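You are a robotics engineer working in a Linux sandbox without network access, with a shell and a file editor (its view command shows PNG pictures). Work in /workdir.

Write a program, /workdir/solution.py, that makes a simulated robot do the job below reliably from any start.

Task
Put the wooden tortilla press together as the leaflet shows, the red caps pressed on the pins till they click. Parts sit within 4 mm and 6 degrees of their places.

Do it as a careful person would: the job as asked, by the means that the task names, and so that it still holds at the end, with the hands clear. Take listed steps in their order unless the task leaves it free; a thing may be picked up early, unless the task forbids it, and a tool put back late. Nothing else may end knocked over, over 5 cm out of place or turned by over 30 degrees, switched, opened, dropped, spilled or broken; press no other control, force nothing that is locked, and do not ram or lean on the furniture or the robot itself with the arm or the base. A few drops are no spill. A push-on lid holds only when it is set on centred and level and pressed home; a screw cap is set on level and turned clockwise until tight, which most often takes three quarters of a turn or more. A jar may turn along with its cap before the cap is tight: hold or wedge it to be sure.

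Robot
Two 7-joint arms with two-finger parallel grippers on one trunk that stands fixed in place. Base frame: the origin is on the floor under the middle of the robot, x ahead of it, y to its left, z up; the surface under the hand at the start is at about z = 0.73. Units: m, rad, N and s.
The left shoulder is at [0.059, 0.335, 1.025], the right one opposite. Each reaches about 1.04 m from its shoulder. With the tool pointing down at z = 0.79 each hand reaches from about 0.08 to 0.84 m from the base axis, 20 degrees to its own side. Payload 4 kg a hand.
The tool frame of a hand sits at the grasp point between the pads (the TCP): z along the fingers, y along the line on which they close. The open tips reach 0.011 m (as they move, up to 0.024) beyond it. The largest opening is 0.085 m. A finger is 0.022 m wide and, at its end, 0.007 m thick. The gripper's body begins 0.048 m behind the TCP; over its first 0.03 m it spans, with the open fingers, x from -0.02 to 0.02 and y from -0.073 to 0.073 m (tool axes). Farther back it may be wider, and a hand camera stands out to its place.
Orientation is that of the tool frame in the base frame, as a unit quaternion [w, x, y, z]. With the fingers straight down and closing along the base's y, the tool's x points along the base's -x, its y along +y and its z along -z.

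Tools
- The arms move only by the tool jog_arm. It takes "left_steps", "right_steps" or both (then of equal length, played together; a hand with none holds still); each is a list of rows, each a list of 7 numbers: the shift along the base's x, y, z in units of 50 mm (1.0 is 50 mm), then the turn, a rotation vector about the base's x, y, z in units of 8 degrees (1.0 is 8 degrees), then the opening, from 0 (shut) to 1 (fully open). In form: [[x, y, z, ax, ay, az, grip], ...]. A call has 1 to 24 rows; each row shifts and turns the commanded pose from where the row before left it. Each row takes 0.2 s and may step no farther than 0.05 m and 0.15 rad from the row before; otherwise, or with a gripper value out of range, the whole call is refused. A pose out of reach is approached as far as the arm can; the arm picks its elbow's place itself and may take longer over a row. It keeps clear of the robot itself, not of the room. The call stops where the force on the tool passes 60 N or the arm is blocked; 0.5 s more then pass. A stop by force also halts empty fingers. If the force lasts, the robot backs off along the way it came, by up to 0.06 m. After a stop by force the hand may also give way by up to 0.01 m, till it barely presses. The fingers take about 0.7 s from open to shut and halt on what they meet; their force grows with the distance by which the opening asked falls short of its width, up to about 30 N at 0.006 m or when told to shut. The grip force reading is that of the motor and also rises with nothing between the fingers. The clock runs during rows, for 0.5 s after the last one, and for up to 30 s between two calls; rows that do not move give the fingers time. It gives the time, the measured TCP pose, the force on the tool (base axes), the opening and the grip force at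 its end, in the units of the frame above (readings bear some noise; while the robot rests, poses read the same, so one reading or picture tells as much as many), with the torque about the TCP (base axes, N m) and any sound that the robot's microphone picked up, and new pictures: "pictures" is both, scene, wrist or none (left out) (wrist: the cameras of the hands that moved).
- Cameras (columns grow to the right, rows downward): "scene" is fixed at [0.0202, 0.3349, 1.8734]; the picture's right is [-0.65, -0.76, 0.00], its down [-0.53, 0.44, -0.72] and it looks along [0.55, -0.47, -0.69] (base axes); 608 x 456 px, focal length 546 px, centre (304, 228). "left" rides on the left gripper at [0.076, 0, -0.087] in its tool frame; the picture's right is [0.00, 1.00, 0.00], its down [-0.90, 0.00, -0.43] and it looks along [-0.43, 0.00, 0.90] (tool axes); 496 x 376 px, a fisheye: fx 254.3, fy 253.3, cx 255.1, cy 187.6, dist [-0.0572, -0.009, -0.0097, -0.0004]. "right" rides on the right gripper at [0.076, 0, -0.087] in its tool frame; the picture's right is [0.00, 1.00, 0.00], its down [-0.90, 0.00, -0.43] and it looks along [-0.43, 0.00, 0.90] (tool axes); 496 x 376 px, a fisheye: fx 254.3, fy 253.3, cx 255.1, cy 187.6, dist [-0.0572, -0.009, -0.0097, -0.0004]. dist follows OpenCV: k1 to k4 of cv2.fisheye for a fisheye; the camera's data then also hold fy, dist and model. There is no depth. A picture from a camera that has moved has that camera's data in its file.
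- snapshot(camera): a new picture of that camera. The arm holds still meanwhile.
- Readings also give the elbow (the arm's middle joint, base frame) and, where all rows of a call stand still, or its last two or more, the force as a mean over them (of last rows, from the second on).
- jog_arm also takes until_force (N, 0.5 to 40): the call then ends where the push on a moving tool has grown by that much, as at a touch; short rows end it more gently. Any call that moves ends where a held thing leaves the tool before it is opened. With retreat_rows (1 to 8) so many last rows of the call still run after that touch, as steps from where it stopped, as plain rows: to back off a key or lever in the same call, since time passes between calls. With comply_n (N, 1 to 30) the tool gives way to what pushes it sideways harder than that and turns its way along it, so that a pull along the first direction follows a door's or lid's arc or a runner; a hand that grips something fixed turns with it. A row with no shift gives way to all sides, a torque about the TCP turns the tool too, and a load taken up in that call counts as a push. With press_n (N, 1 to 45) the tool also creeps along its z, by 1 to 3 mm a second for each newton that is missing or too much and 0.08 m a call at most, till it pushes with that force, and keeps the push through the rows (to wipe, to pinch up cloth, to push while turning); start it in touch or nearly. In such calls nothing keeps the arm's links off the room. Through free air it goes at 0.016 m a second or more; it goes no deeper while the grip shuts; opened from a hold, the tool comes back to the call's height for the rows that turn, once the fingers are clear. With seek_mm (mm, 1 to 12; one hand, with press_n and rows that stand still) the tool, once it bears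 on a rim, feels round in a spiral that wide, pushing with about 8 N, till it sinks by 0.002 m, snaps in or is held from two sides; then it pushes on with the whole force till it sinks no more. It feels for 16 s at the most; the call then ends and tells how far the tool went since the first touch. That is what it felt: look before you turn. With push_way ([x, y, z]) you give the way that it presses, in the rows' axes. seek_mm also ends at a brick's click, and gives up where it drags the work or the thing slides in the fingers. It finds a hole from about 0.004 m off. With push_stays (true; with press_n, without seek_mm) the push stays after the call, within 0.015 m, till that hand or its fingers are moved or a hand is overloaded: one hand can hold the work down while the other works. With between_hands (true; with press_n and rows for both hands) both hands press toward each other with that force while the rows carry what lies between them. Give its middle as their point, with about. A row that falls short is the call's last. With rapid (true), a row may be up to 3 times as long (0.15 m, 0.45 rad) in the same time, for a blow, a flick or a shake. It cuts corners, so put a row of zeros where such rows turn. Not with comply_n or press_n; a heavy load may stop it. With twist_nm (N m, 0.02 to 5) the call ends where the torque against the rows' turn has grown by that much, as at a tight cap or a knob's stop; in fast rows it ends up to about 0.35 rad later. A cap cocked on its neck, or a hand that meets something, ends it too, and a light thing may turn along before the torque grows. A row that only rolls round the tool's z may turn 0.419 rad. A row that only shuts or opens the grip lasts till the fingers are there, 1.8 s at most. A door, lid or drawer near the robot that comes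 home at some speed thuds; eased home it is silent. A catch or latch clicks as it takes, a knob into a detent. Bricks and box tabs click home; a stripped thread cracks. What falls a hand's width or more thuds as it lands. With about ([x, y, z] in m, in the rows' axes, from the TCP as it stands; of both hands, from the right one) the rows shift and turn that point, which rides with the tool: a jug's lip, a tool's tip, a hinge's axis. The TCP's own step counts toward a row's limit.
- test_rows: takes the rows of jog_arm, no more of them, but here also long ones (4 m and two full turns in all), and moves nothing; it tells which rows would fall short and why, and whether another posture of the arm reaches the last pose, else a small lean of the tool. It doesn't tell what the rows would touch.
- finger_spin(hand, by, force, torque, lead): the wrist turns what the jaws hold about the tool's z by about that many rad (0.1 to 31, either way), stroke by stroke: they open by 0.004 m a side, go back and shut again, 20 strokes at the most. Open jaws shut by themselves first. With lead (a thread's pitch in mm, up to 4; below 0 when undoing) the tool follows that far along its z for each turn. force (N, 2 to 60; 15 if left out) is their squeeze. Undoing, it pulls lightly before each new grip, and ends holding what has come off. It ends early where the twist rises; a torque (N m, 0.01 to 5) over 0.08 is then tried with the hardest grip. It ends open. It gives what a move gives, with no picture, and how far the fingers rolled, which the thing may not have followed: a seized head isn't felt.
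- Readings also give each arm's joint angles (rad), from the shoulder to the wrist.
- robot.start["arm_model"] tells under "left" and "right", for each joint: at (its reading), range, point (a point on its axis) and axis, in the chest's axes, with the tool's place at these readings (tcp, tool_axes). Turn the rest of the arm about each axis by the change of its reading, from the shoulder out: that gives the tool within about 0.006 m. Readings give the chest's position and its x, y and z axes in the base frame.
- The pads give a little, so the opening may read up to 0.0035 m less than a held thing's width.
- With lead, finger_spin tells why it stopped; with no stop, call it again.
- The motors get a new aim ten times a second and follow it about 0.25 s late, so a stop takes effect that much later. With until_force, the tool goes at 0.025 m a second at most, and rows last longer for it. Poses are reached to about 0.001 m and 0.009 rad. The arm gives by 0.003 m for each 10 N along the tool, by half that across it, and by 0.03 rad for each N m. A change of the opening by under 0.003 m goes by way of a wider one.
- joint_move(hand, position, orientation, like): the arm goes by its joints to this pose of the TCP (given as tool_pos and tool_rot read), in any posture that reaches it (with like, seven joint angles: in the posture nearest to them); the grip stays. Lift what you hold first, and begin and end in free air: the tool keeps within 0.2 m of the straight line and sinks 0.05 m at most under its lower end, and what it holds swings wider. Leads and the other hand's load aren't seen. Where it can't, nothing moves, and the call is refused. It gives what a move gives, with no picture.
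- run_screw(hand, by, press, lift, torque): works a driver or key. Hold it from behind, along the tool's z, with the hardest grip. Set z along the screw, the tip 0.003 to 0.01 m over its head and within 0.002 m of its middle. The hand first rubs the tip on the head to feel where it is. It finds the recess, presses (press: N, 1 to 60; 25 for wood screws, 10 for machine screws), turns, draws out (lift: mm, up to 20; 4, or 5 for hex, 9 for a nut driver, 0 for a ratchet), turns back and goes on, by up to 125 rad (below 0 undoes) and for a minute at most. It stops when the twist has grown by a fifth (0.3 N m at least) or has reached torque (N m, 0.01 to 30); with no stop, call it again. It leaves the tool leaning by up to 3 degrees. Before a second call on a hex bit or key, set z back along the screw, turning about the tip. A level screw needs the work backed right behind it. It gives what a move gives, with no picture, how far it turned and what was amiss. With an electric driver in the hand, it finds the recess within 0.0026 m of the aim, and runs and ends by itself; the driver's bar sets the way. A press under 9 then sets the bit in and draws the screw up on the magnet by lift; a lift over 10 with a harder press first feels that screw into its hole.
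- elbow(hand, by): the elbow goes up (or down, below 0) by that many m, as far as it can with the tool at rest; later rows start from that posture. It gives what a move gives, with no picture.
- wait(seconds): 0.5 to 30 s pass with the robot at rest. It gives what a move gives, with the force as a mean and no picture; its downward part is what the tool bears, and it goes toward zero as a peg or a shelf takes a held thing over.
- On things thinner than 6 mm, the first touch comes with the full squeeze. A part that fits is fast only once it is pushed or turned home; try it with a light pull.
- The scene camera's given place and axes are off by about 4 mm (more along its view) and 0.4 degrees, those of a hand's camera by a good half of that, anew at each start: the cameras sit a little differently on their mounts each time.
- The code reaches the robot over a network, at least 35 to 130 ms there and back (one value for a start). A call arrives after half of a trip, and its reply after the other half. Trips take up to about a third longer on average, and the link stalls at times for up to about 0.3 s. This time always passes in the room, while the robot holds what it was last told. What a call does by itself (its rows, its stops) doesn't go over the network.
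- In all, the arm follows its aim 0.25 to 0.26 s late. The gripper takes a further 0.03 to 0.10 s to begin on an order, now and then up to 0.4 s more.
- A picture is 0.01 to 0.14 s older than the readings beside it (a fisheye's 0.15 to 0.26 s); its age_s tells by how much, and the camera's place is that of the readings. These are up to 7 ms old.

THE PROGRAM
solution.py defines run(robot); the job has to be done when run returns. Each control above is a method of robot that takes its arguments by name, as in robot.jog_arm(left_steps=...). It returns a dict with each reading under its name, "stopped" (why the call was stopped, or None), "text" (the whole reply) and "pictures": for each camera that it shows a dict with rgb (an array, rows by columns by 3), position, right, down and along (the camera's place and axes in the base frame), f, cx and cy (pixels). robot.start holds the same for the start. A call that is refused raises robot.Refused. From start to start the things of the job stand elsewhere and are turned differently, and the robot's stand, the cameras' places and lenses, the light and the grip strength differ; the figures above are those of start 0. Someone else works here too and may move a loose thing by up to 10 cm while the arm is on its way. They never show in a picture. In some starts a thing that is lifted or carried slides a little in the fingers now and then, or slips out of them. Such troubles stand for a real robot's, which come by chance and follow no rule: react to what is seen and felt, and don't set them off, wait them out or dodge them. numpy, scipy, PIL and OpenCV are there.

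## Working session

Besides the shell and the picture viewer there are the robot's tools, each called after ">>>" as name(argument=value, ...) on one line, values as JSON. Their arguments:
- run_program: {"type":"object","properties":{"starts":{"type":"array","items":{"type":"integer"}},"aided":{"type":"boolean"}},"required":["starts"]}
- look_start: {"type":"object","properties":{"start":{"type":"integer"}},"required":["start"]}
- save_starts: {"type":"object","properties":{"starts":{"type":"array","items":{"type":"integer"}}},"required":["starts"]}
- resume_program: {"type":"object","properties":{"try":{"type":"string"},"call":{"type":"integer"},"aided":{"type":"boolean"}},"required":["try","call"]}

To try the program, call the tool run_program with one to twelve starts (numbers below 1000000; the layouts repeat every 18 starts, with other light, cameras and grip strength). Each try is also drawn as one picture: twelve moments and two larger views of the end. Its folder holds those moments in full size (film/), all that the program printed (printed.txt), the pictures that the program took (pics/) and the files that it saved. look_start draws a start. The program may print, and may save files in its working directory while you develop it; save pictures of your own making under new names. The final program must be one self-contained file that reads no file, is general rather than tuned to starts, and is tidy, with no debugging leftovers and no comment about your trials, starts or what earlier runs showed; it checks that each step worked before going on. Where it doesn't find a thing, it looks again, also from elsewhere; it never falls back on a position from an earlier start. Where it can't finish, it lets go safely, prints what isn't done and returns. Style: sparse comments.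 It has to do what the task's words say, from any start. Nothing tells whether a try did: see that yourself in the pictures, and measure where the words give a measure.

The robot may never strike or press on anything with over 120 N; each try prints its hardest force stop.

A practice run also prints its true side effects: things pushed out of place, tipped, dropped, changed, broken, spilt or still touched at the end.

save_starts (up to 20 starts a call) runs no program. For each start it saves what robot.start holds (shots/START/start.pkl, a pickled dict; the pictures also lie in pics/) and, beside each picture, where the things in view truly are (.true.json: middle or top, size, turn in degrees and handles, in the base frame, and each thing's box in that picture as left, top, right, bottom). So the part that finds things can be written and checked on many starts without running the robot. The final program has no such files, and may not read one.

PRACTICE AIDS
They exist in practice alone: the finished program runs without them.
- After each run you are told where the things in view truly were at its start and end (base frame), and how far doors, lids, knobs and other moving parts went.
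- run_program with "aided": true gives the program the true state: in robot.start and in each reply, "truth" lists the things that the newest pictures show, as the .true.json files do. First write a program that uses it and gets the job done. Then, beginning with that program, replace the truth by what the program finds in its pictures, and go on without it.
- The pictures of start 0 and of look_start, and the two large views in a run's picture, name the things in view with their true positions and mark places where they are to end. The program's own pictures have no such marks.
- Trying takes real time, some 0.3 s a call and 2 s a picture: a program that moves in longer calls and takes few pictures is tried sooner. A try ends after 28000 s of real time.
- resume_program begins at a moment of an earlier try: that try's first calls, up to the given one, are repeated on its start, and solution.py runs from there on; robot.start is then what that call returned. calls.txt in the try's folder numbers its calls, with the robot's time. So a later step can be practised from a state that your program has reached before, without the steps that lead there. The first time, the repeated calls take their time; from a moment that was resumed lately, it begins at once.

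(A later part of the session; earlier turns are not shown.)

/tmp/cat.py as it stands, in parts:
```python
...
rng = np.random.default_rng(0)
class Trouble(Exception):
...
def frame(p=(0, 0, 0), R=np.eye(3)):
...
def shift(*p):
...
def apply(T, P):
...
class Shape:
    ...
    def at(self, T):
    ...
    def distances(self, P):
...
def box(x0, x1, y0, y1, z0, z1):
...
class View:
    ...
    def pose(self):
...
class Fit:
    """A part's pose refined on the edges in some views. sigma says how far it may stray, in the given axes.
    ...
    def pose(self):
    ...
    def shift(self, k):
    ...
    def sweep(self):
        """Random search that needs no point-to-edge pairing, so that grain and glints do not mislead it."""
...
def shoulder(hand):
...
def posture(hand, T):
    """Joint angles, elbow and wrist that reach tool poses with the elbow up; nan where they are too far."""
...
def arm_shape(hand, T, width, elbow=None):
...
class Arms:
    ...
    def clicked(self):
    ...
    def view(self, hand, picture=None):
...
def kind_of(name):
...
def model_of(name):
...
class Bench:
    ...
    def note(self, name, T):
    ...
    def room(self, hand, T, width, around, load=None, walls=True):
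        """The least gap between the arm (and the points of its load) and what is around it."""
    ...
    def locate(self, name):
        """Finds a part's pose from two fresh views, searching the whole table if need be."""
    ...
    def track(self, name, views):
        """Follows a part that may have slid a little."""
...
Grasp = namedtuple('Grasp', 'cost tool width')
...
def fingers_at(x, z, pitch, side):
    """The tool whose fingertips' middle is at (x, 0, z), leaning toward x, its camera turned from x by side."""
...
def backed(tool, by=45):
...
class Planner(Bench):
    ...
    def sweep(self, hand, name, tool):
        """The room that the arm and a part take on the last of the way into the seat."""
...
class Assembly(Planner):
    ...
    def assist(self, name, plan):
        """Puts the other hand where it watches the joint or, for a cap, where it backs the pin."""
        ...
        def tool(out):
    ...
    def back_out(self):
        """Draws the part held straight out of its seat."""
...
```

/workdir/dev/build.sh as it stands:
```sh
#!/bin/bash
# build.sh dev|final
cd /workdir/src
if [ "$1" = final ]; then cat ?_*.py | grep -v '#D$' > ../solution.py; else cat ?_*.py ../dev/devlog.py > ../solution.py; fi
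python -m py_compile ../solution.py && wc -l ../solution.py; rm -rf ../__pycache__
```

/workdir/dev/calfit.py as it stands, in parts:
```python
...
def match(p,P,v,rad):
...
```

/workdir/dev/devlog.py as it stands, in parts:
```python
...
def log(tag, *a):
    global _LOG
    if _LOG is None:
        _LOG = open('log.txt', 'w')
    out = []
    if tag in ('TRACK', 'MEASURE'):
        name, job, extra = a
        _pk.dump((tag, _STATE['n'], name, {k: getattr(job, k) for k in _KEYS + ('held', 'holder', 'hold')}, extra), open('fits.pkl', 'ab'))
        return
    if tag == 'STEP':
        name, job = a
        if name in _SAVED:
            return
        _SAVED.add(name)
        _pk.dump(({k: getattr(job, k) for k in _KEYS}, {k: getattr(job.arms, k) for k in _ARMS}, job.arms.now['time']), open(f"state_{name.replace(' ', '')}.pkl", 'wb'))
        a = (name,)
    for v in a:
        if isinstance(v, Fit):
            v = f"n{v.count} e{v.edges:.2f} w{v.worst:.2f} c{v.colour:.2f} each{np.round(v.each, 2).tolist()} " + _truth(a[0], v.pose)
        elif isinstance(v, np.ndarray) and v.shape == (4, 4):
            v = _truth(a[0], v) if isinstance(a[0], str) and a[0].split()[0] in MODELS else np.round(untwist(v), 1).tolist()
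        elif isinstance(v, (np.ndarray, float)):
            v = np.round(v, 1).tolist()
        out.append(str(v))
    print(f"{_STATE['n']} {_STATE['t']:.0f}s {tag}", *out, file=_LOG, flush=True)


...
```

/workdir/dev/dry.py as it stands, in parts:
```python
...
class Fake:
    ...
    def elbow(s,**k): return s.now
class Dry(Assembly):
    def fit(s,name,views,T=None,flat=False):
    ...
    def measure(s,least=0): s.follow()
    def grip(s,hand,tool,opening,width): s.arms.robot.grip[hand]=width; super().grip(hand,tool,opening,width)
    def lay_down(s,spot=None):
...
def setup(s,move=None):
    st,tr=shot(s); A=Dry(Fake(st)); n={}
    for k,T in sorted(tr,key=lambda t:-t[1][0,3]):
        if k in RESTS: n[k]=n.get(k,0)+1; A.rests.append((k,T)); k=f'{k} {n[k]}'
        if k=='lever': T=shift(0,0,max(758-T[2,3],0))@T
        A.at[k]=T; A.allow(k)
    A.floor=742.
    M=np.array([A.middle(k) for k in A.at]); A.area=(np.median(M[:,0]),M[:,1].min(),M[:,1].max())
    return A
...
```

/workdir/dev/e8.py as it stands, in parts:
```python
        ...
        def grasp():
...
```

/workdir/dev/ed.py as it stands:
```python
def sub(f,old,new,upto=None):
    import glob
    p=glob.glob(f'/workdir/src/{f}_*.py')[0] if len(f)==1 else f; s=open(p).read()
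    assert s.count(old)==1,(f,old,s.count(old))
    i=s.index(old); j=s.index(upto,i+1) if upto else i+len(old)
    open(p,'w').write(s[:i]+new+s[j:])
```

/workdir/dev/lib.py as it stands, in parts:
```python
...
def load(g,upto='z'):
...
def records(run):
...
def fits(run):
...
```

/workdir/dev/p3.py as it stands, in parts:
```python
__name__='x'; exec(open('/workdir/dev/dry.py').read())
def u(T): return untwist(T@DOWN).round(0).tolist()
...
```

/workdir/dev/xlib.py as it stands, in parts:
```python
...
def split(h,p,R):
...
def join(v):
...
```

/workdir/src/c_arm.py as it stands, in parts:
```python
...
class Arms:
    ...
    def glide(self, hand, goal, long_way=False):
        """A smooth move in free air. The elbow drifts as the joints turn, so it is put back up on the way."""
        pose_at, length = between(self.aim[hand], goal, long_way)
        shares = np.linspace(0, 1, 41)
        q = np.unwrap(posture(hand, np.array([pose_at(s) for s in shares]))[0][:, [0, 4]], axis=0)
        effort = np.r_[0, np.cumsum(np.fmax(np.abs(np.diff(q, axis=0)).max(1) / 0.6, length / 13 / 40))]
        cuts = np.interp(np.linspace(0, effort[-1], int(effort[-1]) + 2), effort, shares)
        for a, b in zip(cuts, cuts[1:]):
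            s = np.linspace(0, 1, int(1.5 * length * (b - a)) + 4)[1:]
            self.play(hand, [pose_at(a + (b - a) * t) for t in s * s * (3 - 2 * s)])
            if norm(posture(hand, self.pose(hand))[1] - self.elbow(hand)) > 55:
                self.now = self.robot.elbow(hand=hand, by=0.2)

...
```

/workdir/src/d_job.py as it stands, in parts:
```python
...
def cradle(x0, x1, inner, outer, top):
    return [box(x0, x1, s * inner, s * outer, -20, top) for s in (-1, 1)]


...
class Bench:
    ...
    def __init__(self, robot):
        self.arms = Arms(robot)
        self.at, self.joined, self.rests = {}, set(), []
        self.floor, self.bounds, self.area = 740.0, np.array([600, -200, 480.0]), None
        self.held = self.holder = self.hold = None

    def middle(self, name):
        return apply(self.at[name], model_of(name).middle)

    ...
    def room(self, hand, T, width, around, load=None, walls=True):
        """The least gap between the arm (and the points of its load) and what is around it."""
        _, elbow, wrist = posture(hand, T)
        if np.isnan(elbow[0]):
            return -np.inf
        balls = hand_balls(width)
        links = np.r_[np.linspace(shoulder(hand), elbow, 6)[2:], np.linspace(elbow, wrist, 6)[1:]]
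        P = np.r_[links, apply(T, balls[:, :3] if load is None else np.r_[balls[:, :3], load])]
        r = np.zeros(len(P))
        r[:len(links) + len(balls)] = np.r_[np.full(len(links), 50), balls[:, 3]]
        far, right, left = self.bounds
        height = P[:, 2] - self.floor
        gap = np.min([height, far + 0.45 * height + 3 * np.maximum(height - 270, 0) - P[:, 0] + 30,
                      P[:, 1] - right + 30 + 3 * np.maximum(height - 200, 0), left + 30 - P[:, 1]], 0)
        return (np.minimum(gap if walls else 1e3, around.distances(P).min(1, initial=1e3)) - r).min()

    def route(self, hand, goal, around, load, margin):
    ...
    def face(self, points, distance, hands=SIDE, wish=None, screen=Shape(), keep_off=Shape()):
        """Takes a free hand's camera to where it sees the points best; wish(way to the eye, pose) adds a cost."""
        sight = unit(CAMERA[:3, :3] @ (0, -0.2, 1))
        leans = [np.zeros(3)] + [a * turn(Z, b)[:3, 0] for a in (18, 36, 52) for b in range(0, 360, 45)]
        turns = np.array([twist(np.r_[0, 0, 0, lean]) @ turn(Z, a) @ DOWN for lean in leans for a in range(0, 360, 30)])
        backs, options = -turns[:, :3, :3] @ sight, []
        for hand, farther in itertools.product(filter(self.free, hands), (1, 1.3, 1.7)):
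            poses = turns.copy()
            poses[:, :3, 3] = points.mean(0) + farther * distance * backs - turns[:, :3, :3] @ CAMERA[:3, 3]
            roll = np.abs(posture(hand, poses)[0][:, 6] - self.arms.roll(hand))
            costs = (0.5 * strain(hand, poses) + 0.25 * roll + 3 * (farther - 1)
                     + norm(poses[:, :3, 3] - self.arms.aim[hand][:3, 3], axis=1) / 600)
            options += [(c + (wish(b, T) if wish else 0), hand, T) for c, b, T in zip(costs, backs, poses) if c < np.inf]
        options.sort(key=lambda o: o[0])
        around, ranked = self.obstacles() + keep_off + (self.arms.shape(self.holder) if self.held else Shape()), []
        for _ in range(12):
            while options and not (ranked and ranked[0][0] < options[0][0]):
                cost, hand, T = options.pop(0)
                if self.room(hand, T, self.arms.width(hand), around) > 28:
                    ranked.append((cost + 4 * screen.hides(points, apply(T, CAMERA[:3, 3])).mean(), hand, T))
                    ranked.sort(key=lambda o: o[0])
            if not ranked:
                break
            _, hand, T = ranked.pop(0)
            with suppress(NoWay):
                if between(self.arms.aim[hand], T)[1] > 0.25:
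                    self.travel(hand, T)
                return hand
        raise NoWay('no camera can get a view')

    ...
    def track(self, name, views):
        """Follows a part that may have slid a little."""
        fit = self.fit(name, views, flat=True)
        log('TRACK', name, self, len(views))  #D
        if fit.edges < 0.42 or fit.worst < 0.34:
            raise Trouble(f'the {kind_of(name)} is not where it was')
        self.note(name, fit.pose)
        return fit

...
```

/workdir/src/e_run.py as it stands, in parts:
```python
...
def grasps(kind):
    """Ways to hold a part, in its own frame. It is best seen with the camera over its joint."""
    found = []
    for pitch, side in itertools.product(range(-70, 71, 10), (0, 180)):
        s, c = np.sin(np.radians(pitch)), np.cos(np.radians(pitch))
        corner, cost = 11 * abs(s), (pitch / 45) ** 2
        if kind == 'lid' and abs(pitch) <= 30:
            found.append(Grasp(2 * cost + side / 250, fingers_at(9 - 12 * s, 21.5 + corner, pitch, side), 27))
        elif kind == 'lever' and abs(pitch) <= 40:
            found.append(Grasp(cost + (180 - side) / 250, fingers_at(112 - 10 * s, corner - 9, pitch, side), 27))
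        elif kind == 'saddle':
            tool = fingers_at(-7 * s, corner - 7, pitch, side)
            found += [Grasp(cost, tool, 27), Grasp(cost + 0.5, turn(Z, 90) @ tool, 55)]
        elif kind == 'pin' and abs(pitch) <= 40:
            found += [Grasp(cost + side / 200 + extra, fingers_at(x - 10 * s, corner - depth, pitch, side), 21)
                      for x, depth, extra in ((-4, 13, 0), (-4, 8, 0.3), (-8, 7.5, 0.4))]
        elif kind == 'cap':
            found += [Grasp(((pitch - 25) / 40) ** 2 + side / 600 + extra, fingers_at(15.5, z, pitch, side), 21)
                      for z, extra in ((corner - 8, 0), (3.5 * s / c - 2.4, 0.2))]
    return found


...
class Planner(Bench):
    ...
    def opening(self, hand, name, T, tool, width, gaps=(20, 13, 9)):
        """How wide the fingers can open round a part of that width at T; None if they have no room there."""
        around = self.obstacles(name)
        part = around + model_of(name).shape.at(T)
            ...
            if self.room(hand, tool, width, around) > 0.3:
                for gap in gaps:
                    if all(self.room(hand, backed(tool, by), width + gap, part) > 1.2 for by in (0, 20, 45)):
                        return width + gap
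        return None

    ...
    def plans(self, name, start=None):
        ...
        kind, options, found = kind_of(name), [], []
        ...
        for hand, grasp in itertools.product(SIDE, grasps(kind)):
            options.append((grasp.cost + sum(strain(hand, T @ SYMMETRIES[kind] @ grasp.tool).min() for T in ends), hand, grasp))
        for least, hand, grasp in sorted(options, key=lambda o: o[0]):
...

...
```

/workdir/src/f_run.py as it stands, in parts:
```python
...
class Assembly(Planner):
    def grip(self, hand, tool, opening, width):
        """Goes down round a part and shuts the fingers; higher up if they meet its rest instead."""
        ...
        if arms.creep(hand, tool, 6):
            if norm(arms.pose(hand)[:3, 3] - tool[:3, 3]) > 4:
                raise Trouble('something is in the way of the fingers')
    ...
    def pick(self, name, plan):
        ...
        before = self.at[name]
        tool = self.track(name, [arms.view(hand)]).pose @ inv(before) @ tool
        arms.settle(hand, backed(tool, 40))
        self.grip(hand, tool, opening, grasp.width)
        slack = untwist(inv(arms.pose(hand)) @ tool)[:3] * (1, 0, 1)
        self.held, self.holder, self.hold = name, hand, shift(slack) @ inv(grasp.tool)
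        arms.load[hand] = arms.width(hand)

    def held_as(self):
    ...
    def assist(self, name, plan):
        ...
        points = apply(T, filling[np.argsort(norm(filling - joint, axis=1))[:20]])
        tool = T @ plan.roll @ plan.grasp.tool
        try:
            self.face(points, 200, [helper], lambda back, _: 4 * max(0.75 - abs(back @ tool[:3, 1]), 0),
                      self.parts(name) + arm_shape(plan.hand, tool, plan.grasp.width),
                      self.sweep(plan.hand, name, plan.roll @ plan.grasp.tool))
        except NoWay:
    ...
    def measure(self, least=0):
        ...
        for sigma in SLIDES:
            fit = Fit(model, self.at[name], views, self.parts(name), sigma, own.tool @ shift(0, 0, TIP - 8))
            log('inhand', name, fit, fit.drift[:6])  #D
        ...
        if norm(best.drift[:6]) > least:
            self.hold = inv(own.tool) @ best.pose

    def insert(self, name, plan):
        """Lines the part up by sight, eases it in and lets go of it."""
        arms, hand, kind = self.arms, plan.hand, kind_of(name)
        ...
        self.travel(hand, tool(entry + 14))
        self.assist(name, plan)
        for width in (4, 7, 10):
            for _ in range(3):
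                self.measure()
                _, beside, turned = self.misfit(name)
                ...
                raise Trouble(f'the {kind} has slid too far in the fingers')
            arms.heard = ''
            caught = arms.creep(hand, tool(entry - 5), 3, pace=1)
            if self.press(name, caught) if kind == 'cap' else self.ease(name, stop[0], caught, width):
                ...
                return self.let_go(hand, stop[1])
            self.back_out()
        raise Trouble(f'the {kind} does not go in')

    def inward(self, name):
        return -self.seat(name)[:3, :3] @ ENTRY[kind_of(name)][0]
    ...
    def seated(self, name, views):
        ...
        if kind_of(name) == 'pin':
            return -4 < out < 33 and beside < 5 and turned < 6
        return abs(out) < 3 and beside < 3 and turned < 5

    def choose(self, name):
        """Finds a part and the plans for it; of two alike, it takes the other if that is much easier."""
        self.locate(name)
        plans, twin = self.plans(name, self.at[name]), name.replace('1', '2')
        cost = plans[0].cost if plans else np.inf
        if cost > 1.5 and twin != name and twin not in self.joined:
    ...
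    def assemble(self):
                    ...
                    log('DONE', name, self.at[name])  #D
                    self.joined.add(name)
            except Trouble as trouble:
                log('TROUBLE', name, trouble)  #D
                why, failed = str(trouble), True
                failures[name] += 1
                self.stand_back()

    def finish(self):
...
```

View /workdir/pics/m0.png

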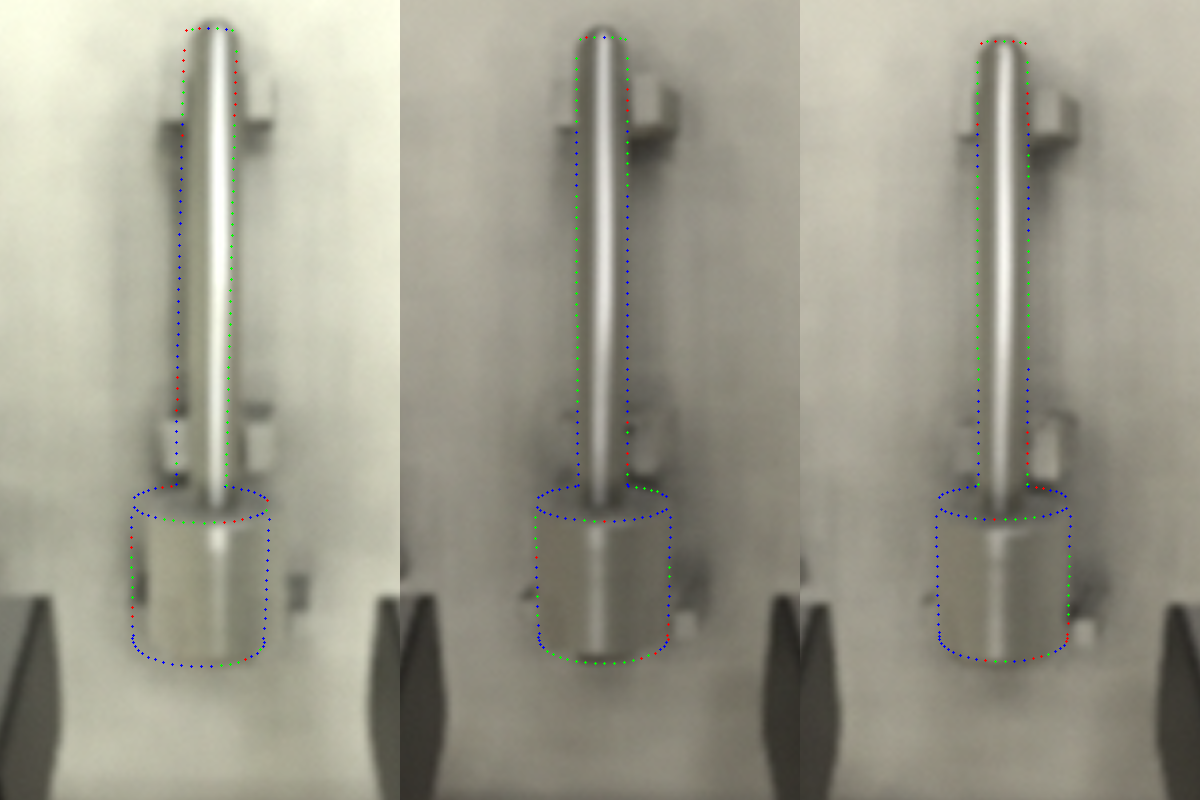

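```bash
cd /workdir; cat > dev/m1.py <<'E'
# per carry: error (tool axes) of the hold before each measure
exec(open('/workdir/dev/lib.py').read()); load(globals(),'f')
CEN={'base': (0, 0, 55), 'lid': (27, 0, 23), 'saddle': (0, 0, 0), 'lever': (116.5, 0, 0), 'pin': (26, 0, 0), 'cap': (12, 0, 0)}
def terr(R,i,name,T):
    k=name.split()[0]; c=apply(T,np.array(CEN[k],float))
    L=[t for j in(i,i-1) for t in R[j][2].get('truth') or [] if t['name'].split()[-1]==k]
    if not L: return None,None
    t=min(L,key=lambda t:norm(np.array(t['centre'])*1e3-c)); return c-np.array(t['centre'])*1e3,t
if __name__=='__main__':
  out={}
  for d in sorted(glob.glob(f'/workdir/runs/{sys.argv[1]}_start*')):
    run=d.split('/')[-1]; R=records(run); last=None
    for tag,i,name,st,side in fits(run):
        if tag!='MEASURE' or name.split()[0] not in sys.argv[2:]: continue
        T=st['at'][name]; e,t=terr(R,i,name,T); tool=T@inv(st['hold'])
        key=(name.split()[0],run[9:],name)
        out.setdefault(key,[]).append('?' if e is None else '%d:(%.1f,%.1f,%.1f)t%d'%(i,*(e@tool[:3,:3]),t['tilt']))
  for k in sorted(out): print(*k[1:],*out[k])
E
python dev/m1.py 016 pin cap
```

```text
0 cap 1 123:(-1.6,0.0,0.6)t90
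0 cap 2 282:(-1.3,-0.5,0.9)t90
1 cap 1 169:(0.2,0.5,0.1)t91
1 cap 2 360:(-0.9,0.4,2.2)t88
10 cap 1 203:(-1.4,-0.1,1.6)t89
10 cap 2 346:(-1.8,0.3,2.6)t90
11 cap 1 213:(-1.3,-0.5,2.3)t89
11 cap 2 375:(-0.2,-0.4,1.6)t90
12 cap 1 125:(-0.7,-0.2,-0.3)t90
12 cap 2 290:(-0.9,-0.1,2.4)t90
13 cap 1 117:(-1.9,0.3,0.2)t90
13 cap 2 291:(-0.6,0.3,1.3)t91
3 cap 1 134:(-0.4,-0.2,-0.1)t90
3 cap 2 321:(0.5,-0.4,0.5)t90
5 cap 1 131:(-1.4,-0.4,0.3)t90
5 cap 2 279:(-0.3,-0.3,0.1)t90
6 cap 1 124:(-2.3,-0.2,-0.8)t90
6 cap 2 323:(0.3,0.5,-0.8)t90
7 cap 1 147:(-1.2,0.2,-0.7)t89
8 cap 1 140:(0.1,-0.4,-0.4)t90
8 cap 2 324:(-0.4,-0.5,-0.3)t90
9 cap 1 126:(-0.4,0.0,-0.4)t90
0 pin 1 87:(0.5,0.4,1.5)t90
0 pin 2 245:(1.2,0.2,0.5)t90
1 pin 1 100:(2.0,-0.2,1.3)t88
1 pin 2 321:(2.0,-0.2,0.6)t90
10 pin 1 164:(0.4,0.4,1.5)t90
10 pin 2 311:(0.8,-0.5,1.7)t90
11 pin 1 165:(0.9,0.3,1.2)t90 168:(-1.1,-0.0,0.2)t93
11 pin 2 332:(1.0,-0.1,1.9)t90
12 pin 1 91:(0.8,0.5,-0.1)t90
12 pin 2 254:(1.4,-0.2,-0.1)t90
13 pin 1 86:(-0.0,-0.1,-1.0)t90
13 pin 2 257:(0.9,-0.4,-0.3)t90
3 pin 1 94:(0.8,-0.5,0.9)t89 97:(0.6,0.3,-1.5)t94
3 pin 2 289:(0.7,0.7,-0.0)t90
5 pin 1 94:(0.2,-0.1,-0.7)t90
5 pin 2 249:(1.4,0.3,-0.5)t90
6 pin 1 89:(0.8,0.6,-1.4)t90
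6 pin 2 289:(0.9,-0.2,-0.7)t90
7 pin 1 107:(-0.7,-0.4,-0.2)t90
8 pin 1 103:(1.7,0.2,-3.7)t90
8 pin 2 287:(1.0,-0.2,0.2)t89
9 pin 1 89:(-0.2,-0.3,-0.0)t90
```

```bash
cd /workdir; python - <<'E'
import re,glob,numpy as np
for kind in ('lid','saddle','lever','pin','cap'):
  print(kind)
  rows=[]
  for d in sorted(glob.glob('/workdir/runs/016_start*')):
    by={}
    for l in open(d+'/log.txt'):
        m=re.match(r'(\d+) \d+s inhand (\w+) ?\d? n\d+ e([\d.]+) .*ERR\(([^)]*)\)',l)
        if m and m[2]==kind: by.setdefault(int(m[1]),[]).append((float(m[3]),np.linalg.norm(eval(m[4]))))
    for i,L in by.items():
        b=L[0]
        for f in L[1:]:
            if f[0]>b[0]+.04: b=f
        rows.append((L[0][1],b[1],b[0]))
  r=np.array(rows); print(' n',len(r),'tight',np.percentile(r[:,0],[50,90,100]).round(1),'chosen',np.percentile(r[:,1],[50,90,100]).round(1),'edges',np.percentile(r[:,2],[0,10,50]).round(2))
E
grep -c "sank\|felt\|spiral" runs/016_*/log.txt | tr '\n' ' '; python - <<'E'
exec(open('/workdir/dev/lib.py').read())
for d in sorted(glob.glob('/workdir/runs/016_start*')):
    R=records(d.split('/')[-1]); print(d[-2:],[(i,kw['seek_mm'],round(r['time']-[q for q in R[:i] if 'time' in q[2]][-1][2]['time'])) for i,(n,kw,r) in enumerate(R) if 'seek_mm' in kw])
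E
```

```text
lid
 n 24 tight [1.  1.6 2.2] chosen [1.  1.6 2.2] edges [0.71 0.72 0.76]
saddle
 n 12 tight [0.6 1.3 1.3] chosen [0.6 1.3 1.3] edges [0.6  0.62 0.71]
lever
 n 25 tight [1.2 2.3 2.9] chosen [1.2 2.3 2.9] edges [0.56 0.64 0.72]
pin
 n 24 tight [1.3 1.8 3.3] chosen [1.3 1.8 3.3] edges [0.61 0.63 0.74]
cap
 n 22 tight [1.8 2.6 2.8] chosen [1.8 2.6 2.8] edges [0.68 0.73 0.8 ]
runs/016_start0/log.txt:0 runs/016_start1/log.txt:0 runs/016_start10/log.txt:0 runs/016_start11/log.txt:1 runs/016_start12/log.txt:0 runs/016_start13/log.txt:2 runs/016_start3/log.txt:2 runs/016_start5/log.txt:0 runs/016_start6/log.txt:0 runs/016_start7/log.txt:0 runs/016_start8/log.txt:0 runs/016_start9/log.txt:0 t0 []
t1 [(256, 4, 17), (258, 4, 17)]
10 []
11 [(335, 4, 22)]
12 []
13 [(203, 4, 7), (294, 4, 7)]
t3 [(100, 4, 8), (102, 4, 8)]
t5 []
t6 []
t7 []
t8 []
t9 []
```

```bash
cd /workdir; cat > dev/el.py <<'E'
exec(open('/workdir/dev/lib.py').read())
B=[-25,49,128,105,106,73,24,30,-32,-50,178,168,64,49,159,127,22,75]; o=[]
for d in sorted(glob.glob(f'/workdir/runs/{sys.argv[1]}_start*')):
    R=[r for n,k,r in records(d.split('/')[-1]) if 'left_elbow' in r]; s=int(d.split('start')[1])
    E={h:np.array([r[h+'_elbow'] for r in R[2:]])*1e3 for h in('left','right')}
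    o.append(f"{s}: L{E['left'][:,1].max()-B[s%18]:.0f}/{R[0]['left_elbow'][1]*1e3-B[s%18]:.0f} R{E['right'][:,1].min():.0f} z{min(E[h][:,2].min() for h in E):.0f}")
print(' | '.join(o))
E
python dev/el.py 016
```

```text
0: L404/379 R-488 z1150 | 1: L402/308 R-452 z1162 | 10: L329/295 R-383 z1164 | 11: L318/277 R-500 z1141 | 12: L438/318 R-418 z1156 | 13: L334/299 R-419 z1146 | 3: L371/272 R-442 z1150 | 5: L316/292 R-424 z1154 | 6: L430/350 R-419 z1138 | 7: L435/286 R-467 z1135 | 8: L427/316 R-478 z1147 | 9: L486/379 R-456 z1139
```

```bash
cd /workdir; cat > /tmp/a.py <<'E'
exec(open('/workdir/dev/lib.py').read()); load(globals(),'f')
B=[-25,49,128,105,106,73,24,30,-32,-50,178,168,64,49,159,127,22,75]
def P(r,h):
    w,x,y,z=r[h+'_tool_rot']; return frame(1e3*np.array(r[h+'_tool_pos']),Rotation.from_quat([x,y,z,w]).as_matrix())
for s in (6,7,8,9,12):
  R=records(f'016_start{s}'); last=R[0][2]
  for i,(n,kw,r) in enumerate(R):
    if 'left_tool_pos' not in r or n=='snapshot': continue
    h='left'; e=1e3*np.array(r[h+'_elbow'])
    if 'left_steps' in kw and e[1]-B[s]>425:
        q,m,w=posture(h,P(r,h)); q0,m0,_=posture(h,P(last,h))
        print(s,i,'y',round(last['left_elbow'][1]*1e3),round(e[1]),'model',round(m0[1]),round(m[1]),'wrist',w.round(),'dq',(q-q0).round(1).tolist(),'q3 %.1f q5 %.1f'%(q[3],q[5]))
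    last=r
E
python /tmp/a.py | head -20
```

```text
7 33 y 313 465 model 292 386 wrist [ 692.  433. 1140.] dq [0.3, 0.1, -0.0, -0.1, -0.4, 0.0, 1.4] q3 1.0 q5 1.3
8 224 y 291 395 model 259 335 wrist [ 601.  340. 1173.] dq [0.3, 0.0, -0.0, 0.1, -0.4, 0.4, -0.1] q3 1.4 q5 1.2
9 38 y 345 436 model 300 346 wrist [ 595.  359. 1123.] dq [0.2, 0.1, 0.0, -0.1, -0.4, 0.1, 0.5] q3 1.5 q5 0.7
9 64 y 290 378 model 307 324 wrist [ 298.  350. 1379.] dq [0.4, -0.3, -0.0, 0.1, -0.0, 0.4, 0.4] q3 1.9 q5 1.4
9 140 y 256 392 model 251 362 wrist [ 753.  385. 1030.] dq [0.3, 0.3, 0.0, -0.4, -0.6, 0.5, 0.0] q3 0.7 q5 1.4
9 146 y 392 392 model 362 362 wrist [ 753.  385. 1030.] dq [-0.0, -0.0, -0.0, 0.0, -0.0, -0.0, -0.0] q3 0.7 q5 1.4
9 147 y 392 388 model 362 339 wrist [ 743.  346. 1050.] dq [-0.1, -0.1, 0.0, 0.1, 0.1, -0.1, 1.0] q3 0.8 q5 1.3
9 148 y 388 381 model 339 316 wrist [ 736.  305. 1065.] dq [-0.1, -0.0, -0.0, 0.0, 0.1, -0.1, 0.9] q3 0.8 q5 1.2
9 242 y 283 388 model 309 324 wrist [ 299.  350. 1379.] dq [0.4, -0.3, -0.0, 0.1, 0.1, 0.3, 0.3] q3 1.9 q5 1.4
9 372 y 312 392 model 262 303 wrist [ 577.  280. 1130.] dq [0.1, -0.3, 0.0, 0.6, -0.4, -0.1, -0.0] q3 1.6 q5 1.1
12 250 y 377 491 model 373 492 wrist [  53.  210. 1277.] dq [-0.5, -0.3, -0.0, 0.2, -0.1, 0.4, -0.3] q3 2.4 q5 1.2
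12 251 y 491 502 model 492 501 wrist [  53.  215. 1279.] dq [-0.0, -0.0, 0.0, 0.0, -0.0, 0.0, 1.1] q3 2.4 q5 1.3
```

```bash
cd /workdir; python - <<'E'
exec(open('/workdir/dev/ed.py').read())
# elbow
sub('c','''            if norm(posture(hand, self.pose(hand))[1] - self.elbow(hand)) > 55:
''','''            drift = self.elbow(hand) - posture(hand, self.pose(hand))[1]
            if norm(drift) > 55 or (self.elbow(hand)[1] > 340 and drift[1] > 20):
''')
sub('d','''        height = P[:, 2] - self.floor
''','''        height = P[:, 2] - self.floor
''')
sub('d','''        gap = np.min([height, far''','''        gap = np.min([height + self.dip, far''')
sub('d','''        return (np.minimum(gap if walls else 1e3, around.distances(P).min(1, initial=1e3)) - r).min()
''','''        gap[len(links) // 2 - 1] = min(gap[len(links) // 2 - 1], left - 40 - elbow[1])
        return (np.minimum(gap if walls else 1e3, around.distances(P).min(1, initial=1e3)) - r).min()
''')
sub('d','''        links = np.r_[np.linspace(shoulder(hand), elbow, 6)[2:], np.linspace(elbow, wrist, 6)[1:]]
''','''        links = np.r_[np.linspace(elbow, shoulder(hand), 6)[:4], np.linspace(elbow, wrist, 6)[1:]]
''')
sub('d',"gap[len(links) // 2 - 1] = min(gap[len(links) // 2 - 1], left - 40 - elbow[1])","gap[0] = min(gap[0], left - 40 - elbow[1])")
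sub('d',"        self.held = self.holder = self.hold = None\n","        self.held = self.holder = self.hold = None\n        self.dip, self.setbacks = 0, 0\n")
sub('d',"    def middle(self, name):",'''    def whim(self, size=None):
        """A random cost that grows with the setbacks at a step, so that a new go is not a repeat of the last."""
        return rng.uniform(0, min(self.setbacks, 2), size)

    def middle(self, name):''')
sub('d',"+ 0.25 * roll + 3 * (farther - 1)\n","+ 0.25 * roll + 3 * (farther - 1) + self.whim(len(poses))\n")
sub('d',"    return [box(x0, x1, s * inner, s * outer, -20, top) for s in (-1, 1)]","    return [box(x0, x1, s * inner, s * outer, -20, top) for s in (-1, 1)] + [box(x0, x1, -inner, inner, -20, -inner)]")
sub('d','''        if fit.edges < 0.42 or fit.worst < 0.34:
            raise Trouble(f'the {kind_of(name)} is not where it was')
        self.note(name, fit.pose)
''','''        if fit.edges > 0.45 and fit.worst > 0.34:
            self.note(name, fit.pose)
        elif kind_of(name) != 'pin' or fit.colour < 0.8 or fit.worst < 0.22 or norm(fit.drift[:2]) > 4:
            raise Trouble(f'the {kind_of(name)} is not where it was')
''')
sub('f',"tool = self.track(name, [arms.view(hand)]).pose @ inv(before) @ tool","self.track(name, [arms.view(hand)])\n        tool = self.at[name] @ inv(before) @ tool")
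# grasps
sub('e','''            found.append(Grasp(cost + (180 - side) / 250, fingers_at(112 - 10 * s, corner - 9, pitch, side), 27))
''','''            found += [Grasp(cost + (180 - side) / 250 + abs(x - 112) / 25, fingers_at(x - 10 * s, corner - 9, pitch, side), 27)
                      for x in (112, 97, 127, 82, 142)]
''')
sub('e','''                for gap in gaps:
                    if all(''','''                rooms = [min(4, *(self.room(hand, backed(tool, by), width + gap, part) for by in (0, 8, 20, 45))) for gap in gaps]
                if max(rooms) > 1.2:
                    return width + gaps[np.argmax(rooms)]
''','        return None')
sub('e','''            options.append((grasp.cost + sum(''','''            grasp = grasp._replace(cost=grasp.cost + self.whim())
            options.append((grasp.cost + sum(''')
# ground
sub('f','''        self.locate(name)
        plans, twin''','''        self.locate(name)
        self.dip = max(self.floor - apply(self.at[name], model_of(name).skin)[:, 2].min() - 1, 0)
        plans, twin''')
sub('f',"def grip(self, hand, tool, opening, width):","def grip(self, hand, tool, opening, width, short):")
sub('f',"tool[:3, 3]) > 4:","tool[:3, 3]) > short:")
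sub('f',"self.grip(hand, tool, opening, grasp.width)","self.grip(hand, tool, opening, grasp.width, 8 if name in ('lever', 'saddle') else 4)")
sub('dev/dry.py',"def grip(s,hand,tool,opening,width): s.arms.robot.grip[hand]=width; super().grip(hand,tool,opening,width)","def grip(s,hand,tool,opening,width,*a): s.arms.robot.grip[hand]=width; super().grip(hand,tool,opening,width,*a)")
sub('dev/dry.py',"        if k=='lever': T=shift(0,0,max(758-T[2,3],0))@T\n","")
# observer keeps off the pick
sub('f','''        tool = T @ plan.roll @ plan.grasp.tool
        try:''','''        tool = T @ plan.roll @ plan.grasp.tool
        keep_off = self.sweep(plan.hand, name, plan.roll @ plan.grasp.tool)
        if not self.held:
            keep_off += arm_shape(plan.hand, self.at[name] @ plan.pick @ plan.grasp.tool, 45)
        try:''')
sub('f','''plan.grasp.width),
                      self.sweep(plan.hand, name, plan.roll @ plan.grasp.tool))''','''plan.grasp.width), keep_off)''')
# anchor
sub('f','''        arms.load[hand] = arms.width(hand)
''','''        arms.load[hand], self.holds = arms.width(hand), [self.hold]
''')
sub('d',"        self.dip, self.setbacks = 0, 0\n","        self.dip, self.setbacks, self.holds = 0, 0, []\n")
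sub('f',"fit = Fit(model, self.at[name], views,","fit = Fit(model, own.tool @ self.holds[-1], views,")
sub('f','''            self.hold = inv(own.tool) @ best.pose
''','''            self.hold = inv(own.tool) @ best.pose
            if best.sigma[0] > 1:
                self.holds.append(self.hold)
''')
sub('f','''        self.assist(name, plan)
        for width in (4, 7, 10):
''','''        for width in (4, 7, 10):
            self.assist(name, plan)
''')
sub('f',"            arms.heard = ''\n","")
sub('f','''            self.back_out()
        raise Trouble(f'the {kind} does not go in')''','''            self.back_out()
            self.setbacks += 1
            del self.holds[1:]
        raise Trouble(f'the {kind} does not go in')''')
sub('f','''            return -4 < out < 33 and beside < 5 and turned < 6
        return abs(out) < 3 and beside < 3 and turned < 5''','''            return -4 < out < 33 and beside < 5 and turned < 6
        return abs(out) < 3 and beside < 3 and turned < 5 and (kind_of(name) != 'cap' or self.arms.clicked())''')
sub('f','''                    self.joined.add(name)
''','''                    self.joined.add(name)
                    self.dip, self.setbacks, self.arms.heard = 0, 0, ''
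''')
sub('f','''                failures[name] += 1
''','''                failures[name] += 1
                self.setbacks += 1
''')
sub('dev/devlog.py',"('held', 'holder', 'hold')","('held', 'holder', 'hold', 'holds')")
E
(OMP_NUM_THREADS=1 timeout 560 python dev/dry.py 0 7 8 9 10 > /tmp/d1.txt 2>&1 &  OMP_NUM_THREADS=1 timeout 560 python dev/dry.py 2 4 15 16 17 > /tmp/d2.txt 2>&1; wait); cat /tmp/d1.txt /tmp/d2.txt; dev/build.sh dev
```

```text
0 cpu 40 calls 180 [1.26 2.23 1.64 2.92] survey@52 | lid@98 | pin 1@155 | cap 1@206 | saddle@251 | lever@296 | pin 2@365 | cap 2@433
7 cpu 63 calls 187 [1.31 2.05 1.8  2.78] survey@46 | lid@102 | pin 1@188 | cap 1@256 | saddle@307 | lever@366 | pin 2@429 | cap 2@482
8 cpu 34 calls 191 [1.26 2.24 1.58 2.84] survey@46 | relay lid  | lid@138 | pin 1@190 | cap 1@238 | saddle@285 | lever@342 | pin 2@411 | cap 2@476
9 cpu 23 calls 187 [1.29 2.16 1.59 2.96] survey@64 | lid@114 | pin 1@170 | cap 1@224 | saddle@275 | lever@322 | pin 2@384 | cap 2@452
10 cpu 33 calls 188 [1.17 2.11 1.76 3.09] survey@44 | lid@95 | pin 1@168 | cap 1@243 | saddle@296 | lever@343 | pin 2@412 | cap 2@479
2 cpu 42 calls 185 [1.14 2.1  1.78 2.74] survey@45 | lid@91 | pin 1@166 | cap 1@234 | saddle@299 | lever@360 | pin 2@413 | cap 2@480
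4 cpu 66 calls 183 [1.29 2.19 1.68 2.97] survey@77 | lid@133 | pin 1@186 | cap 1@249 | saddle@308 | lever@365 | pin 2@422 | cap 2@474
15 cpu 33 calls 191 [1.26 2.28 1.79 3.03] survey@45 | lid@101 | pin 1@168 | cap 1@233 | saddle@289 | lever@346 | pin 2@410 | cap 2@482
16 cpu 36 calls 175 [1.3  2.26 1.85 2.89] survey@46 | lid@95 | pin 1@153 | cap 1@202 | saddle@254 | lever@314 | pin 2@380 | cap 2@441
17 cpu 30 calls 184 [1.2  2.28 1.85 2.85] survey@45 | lid@99 | pin 1@164 | cap 1@235 | saddle@284 | lever@337 | pin 2@405 | cap 2@477
1731 ../solution.py
```

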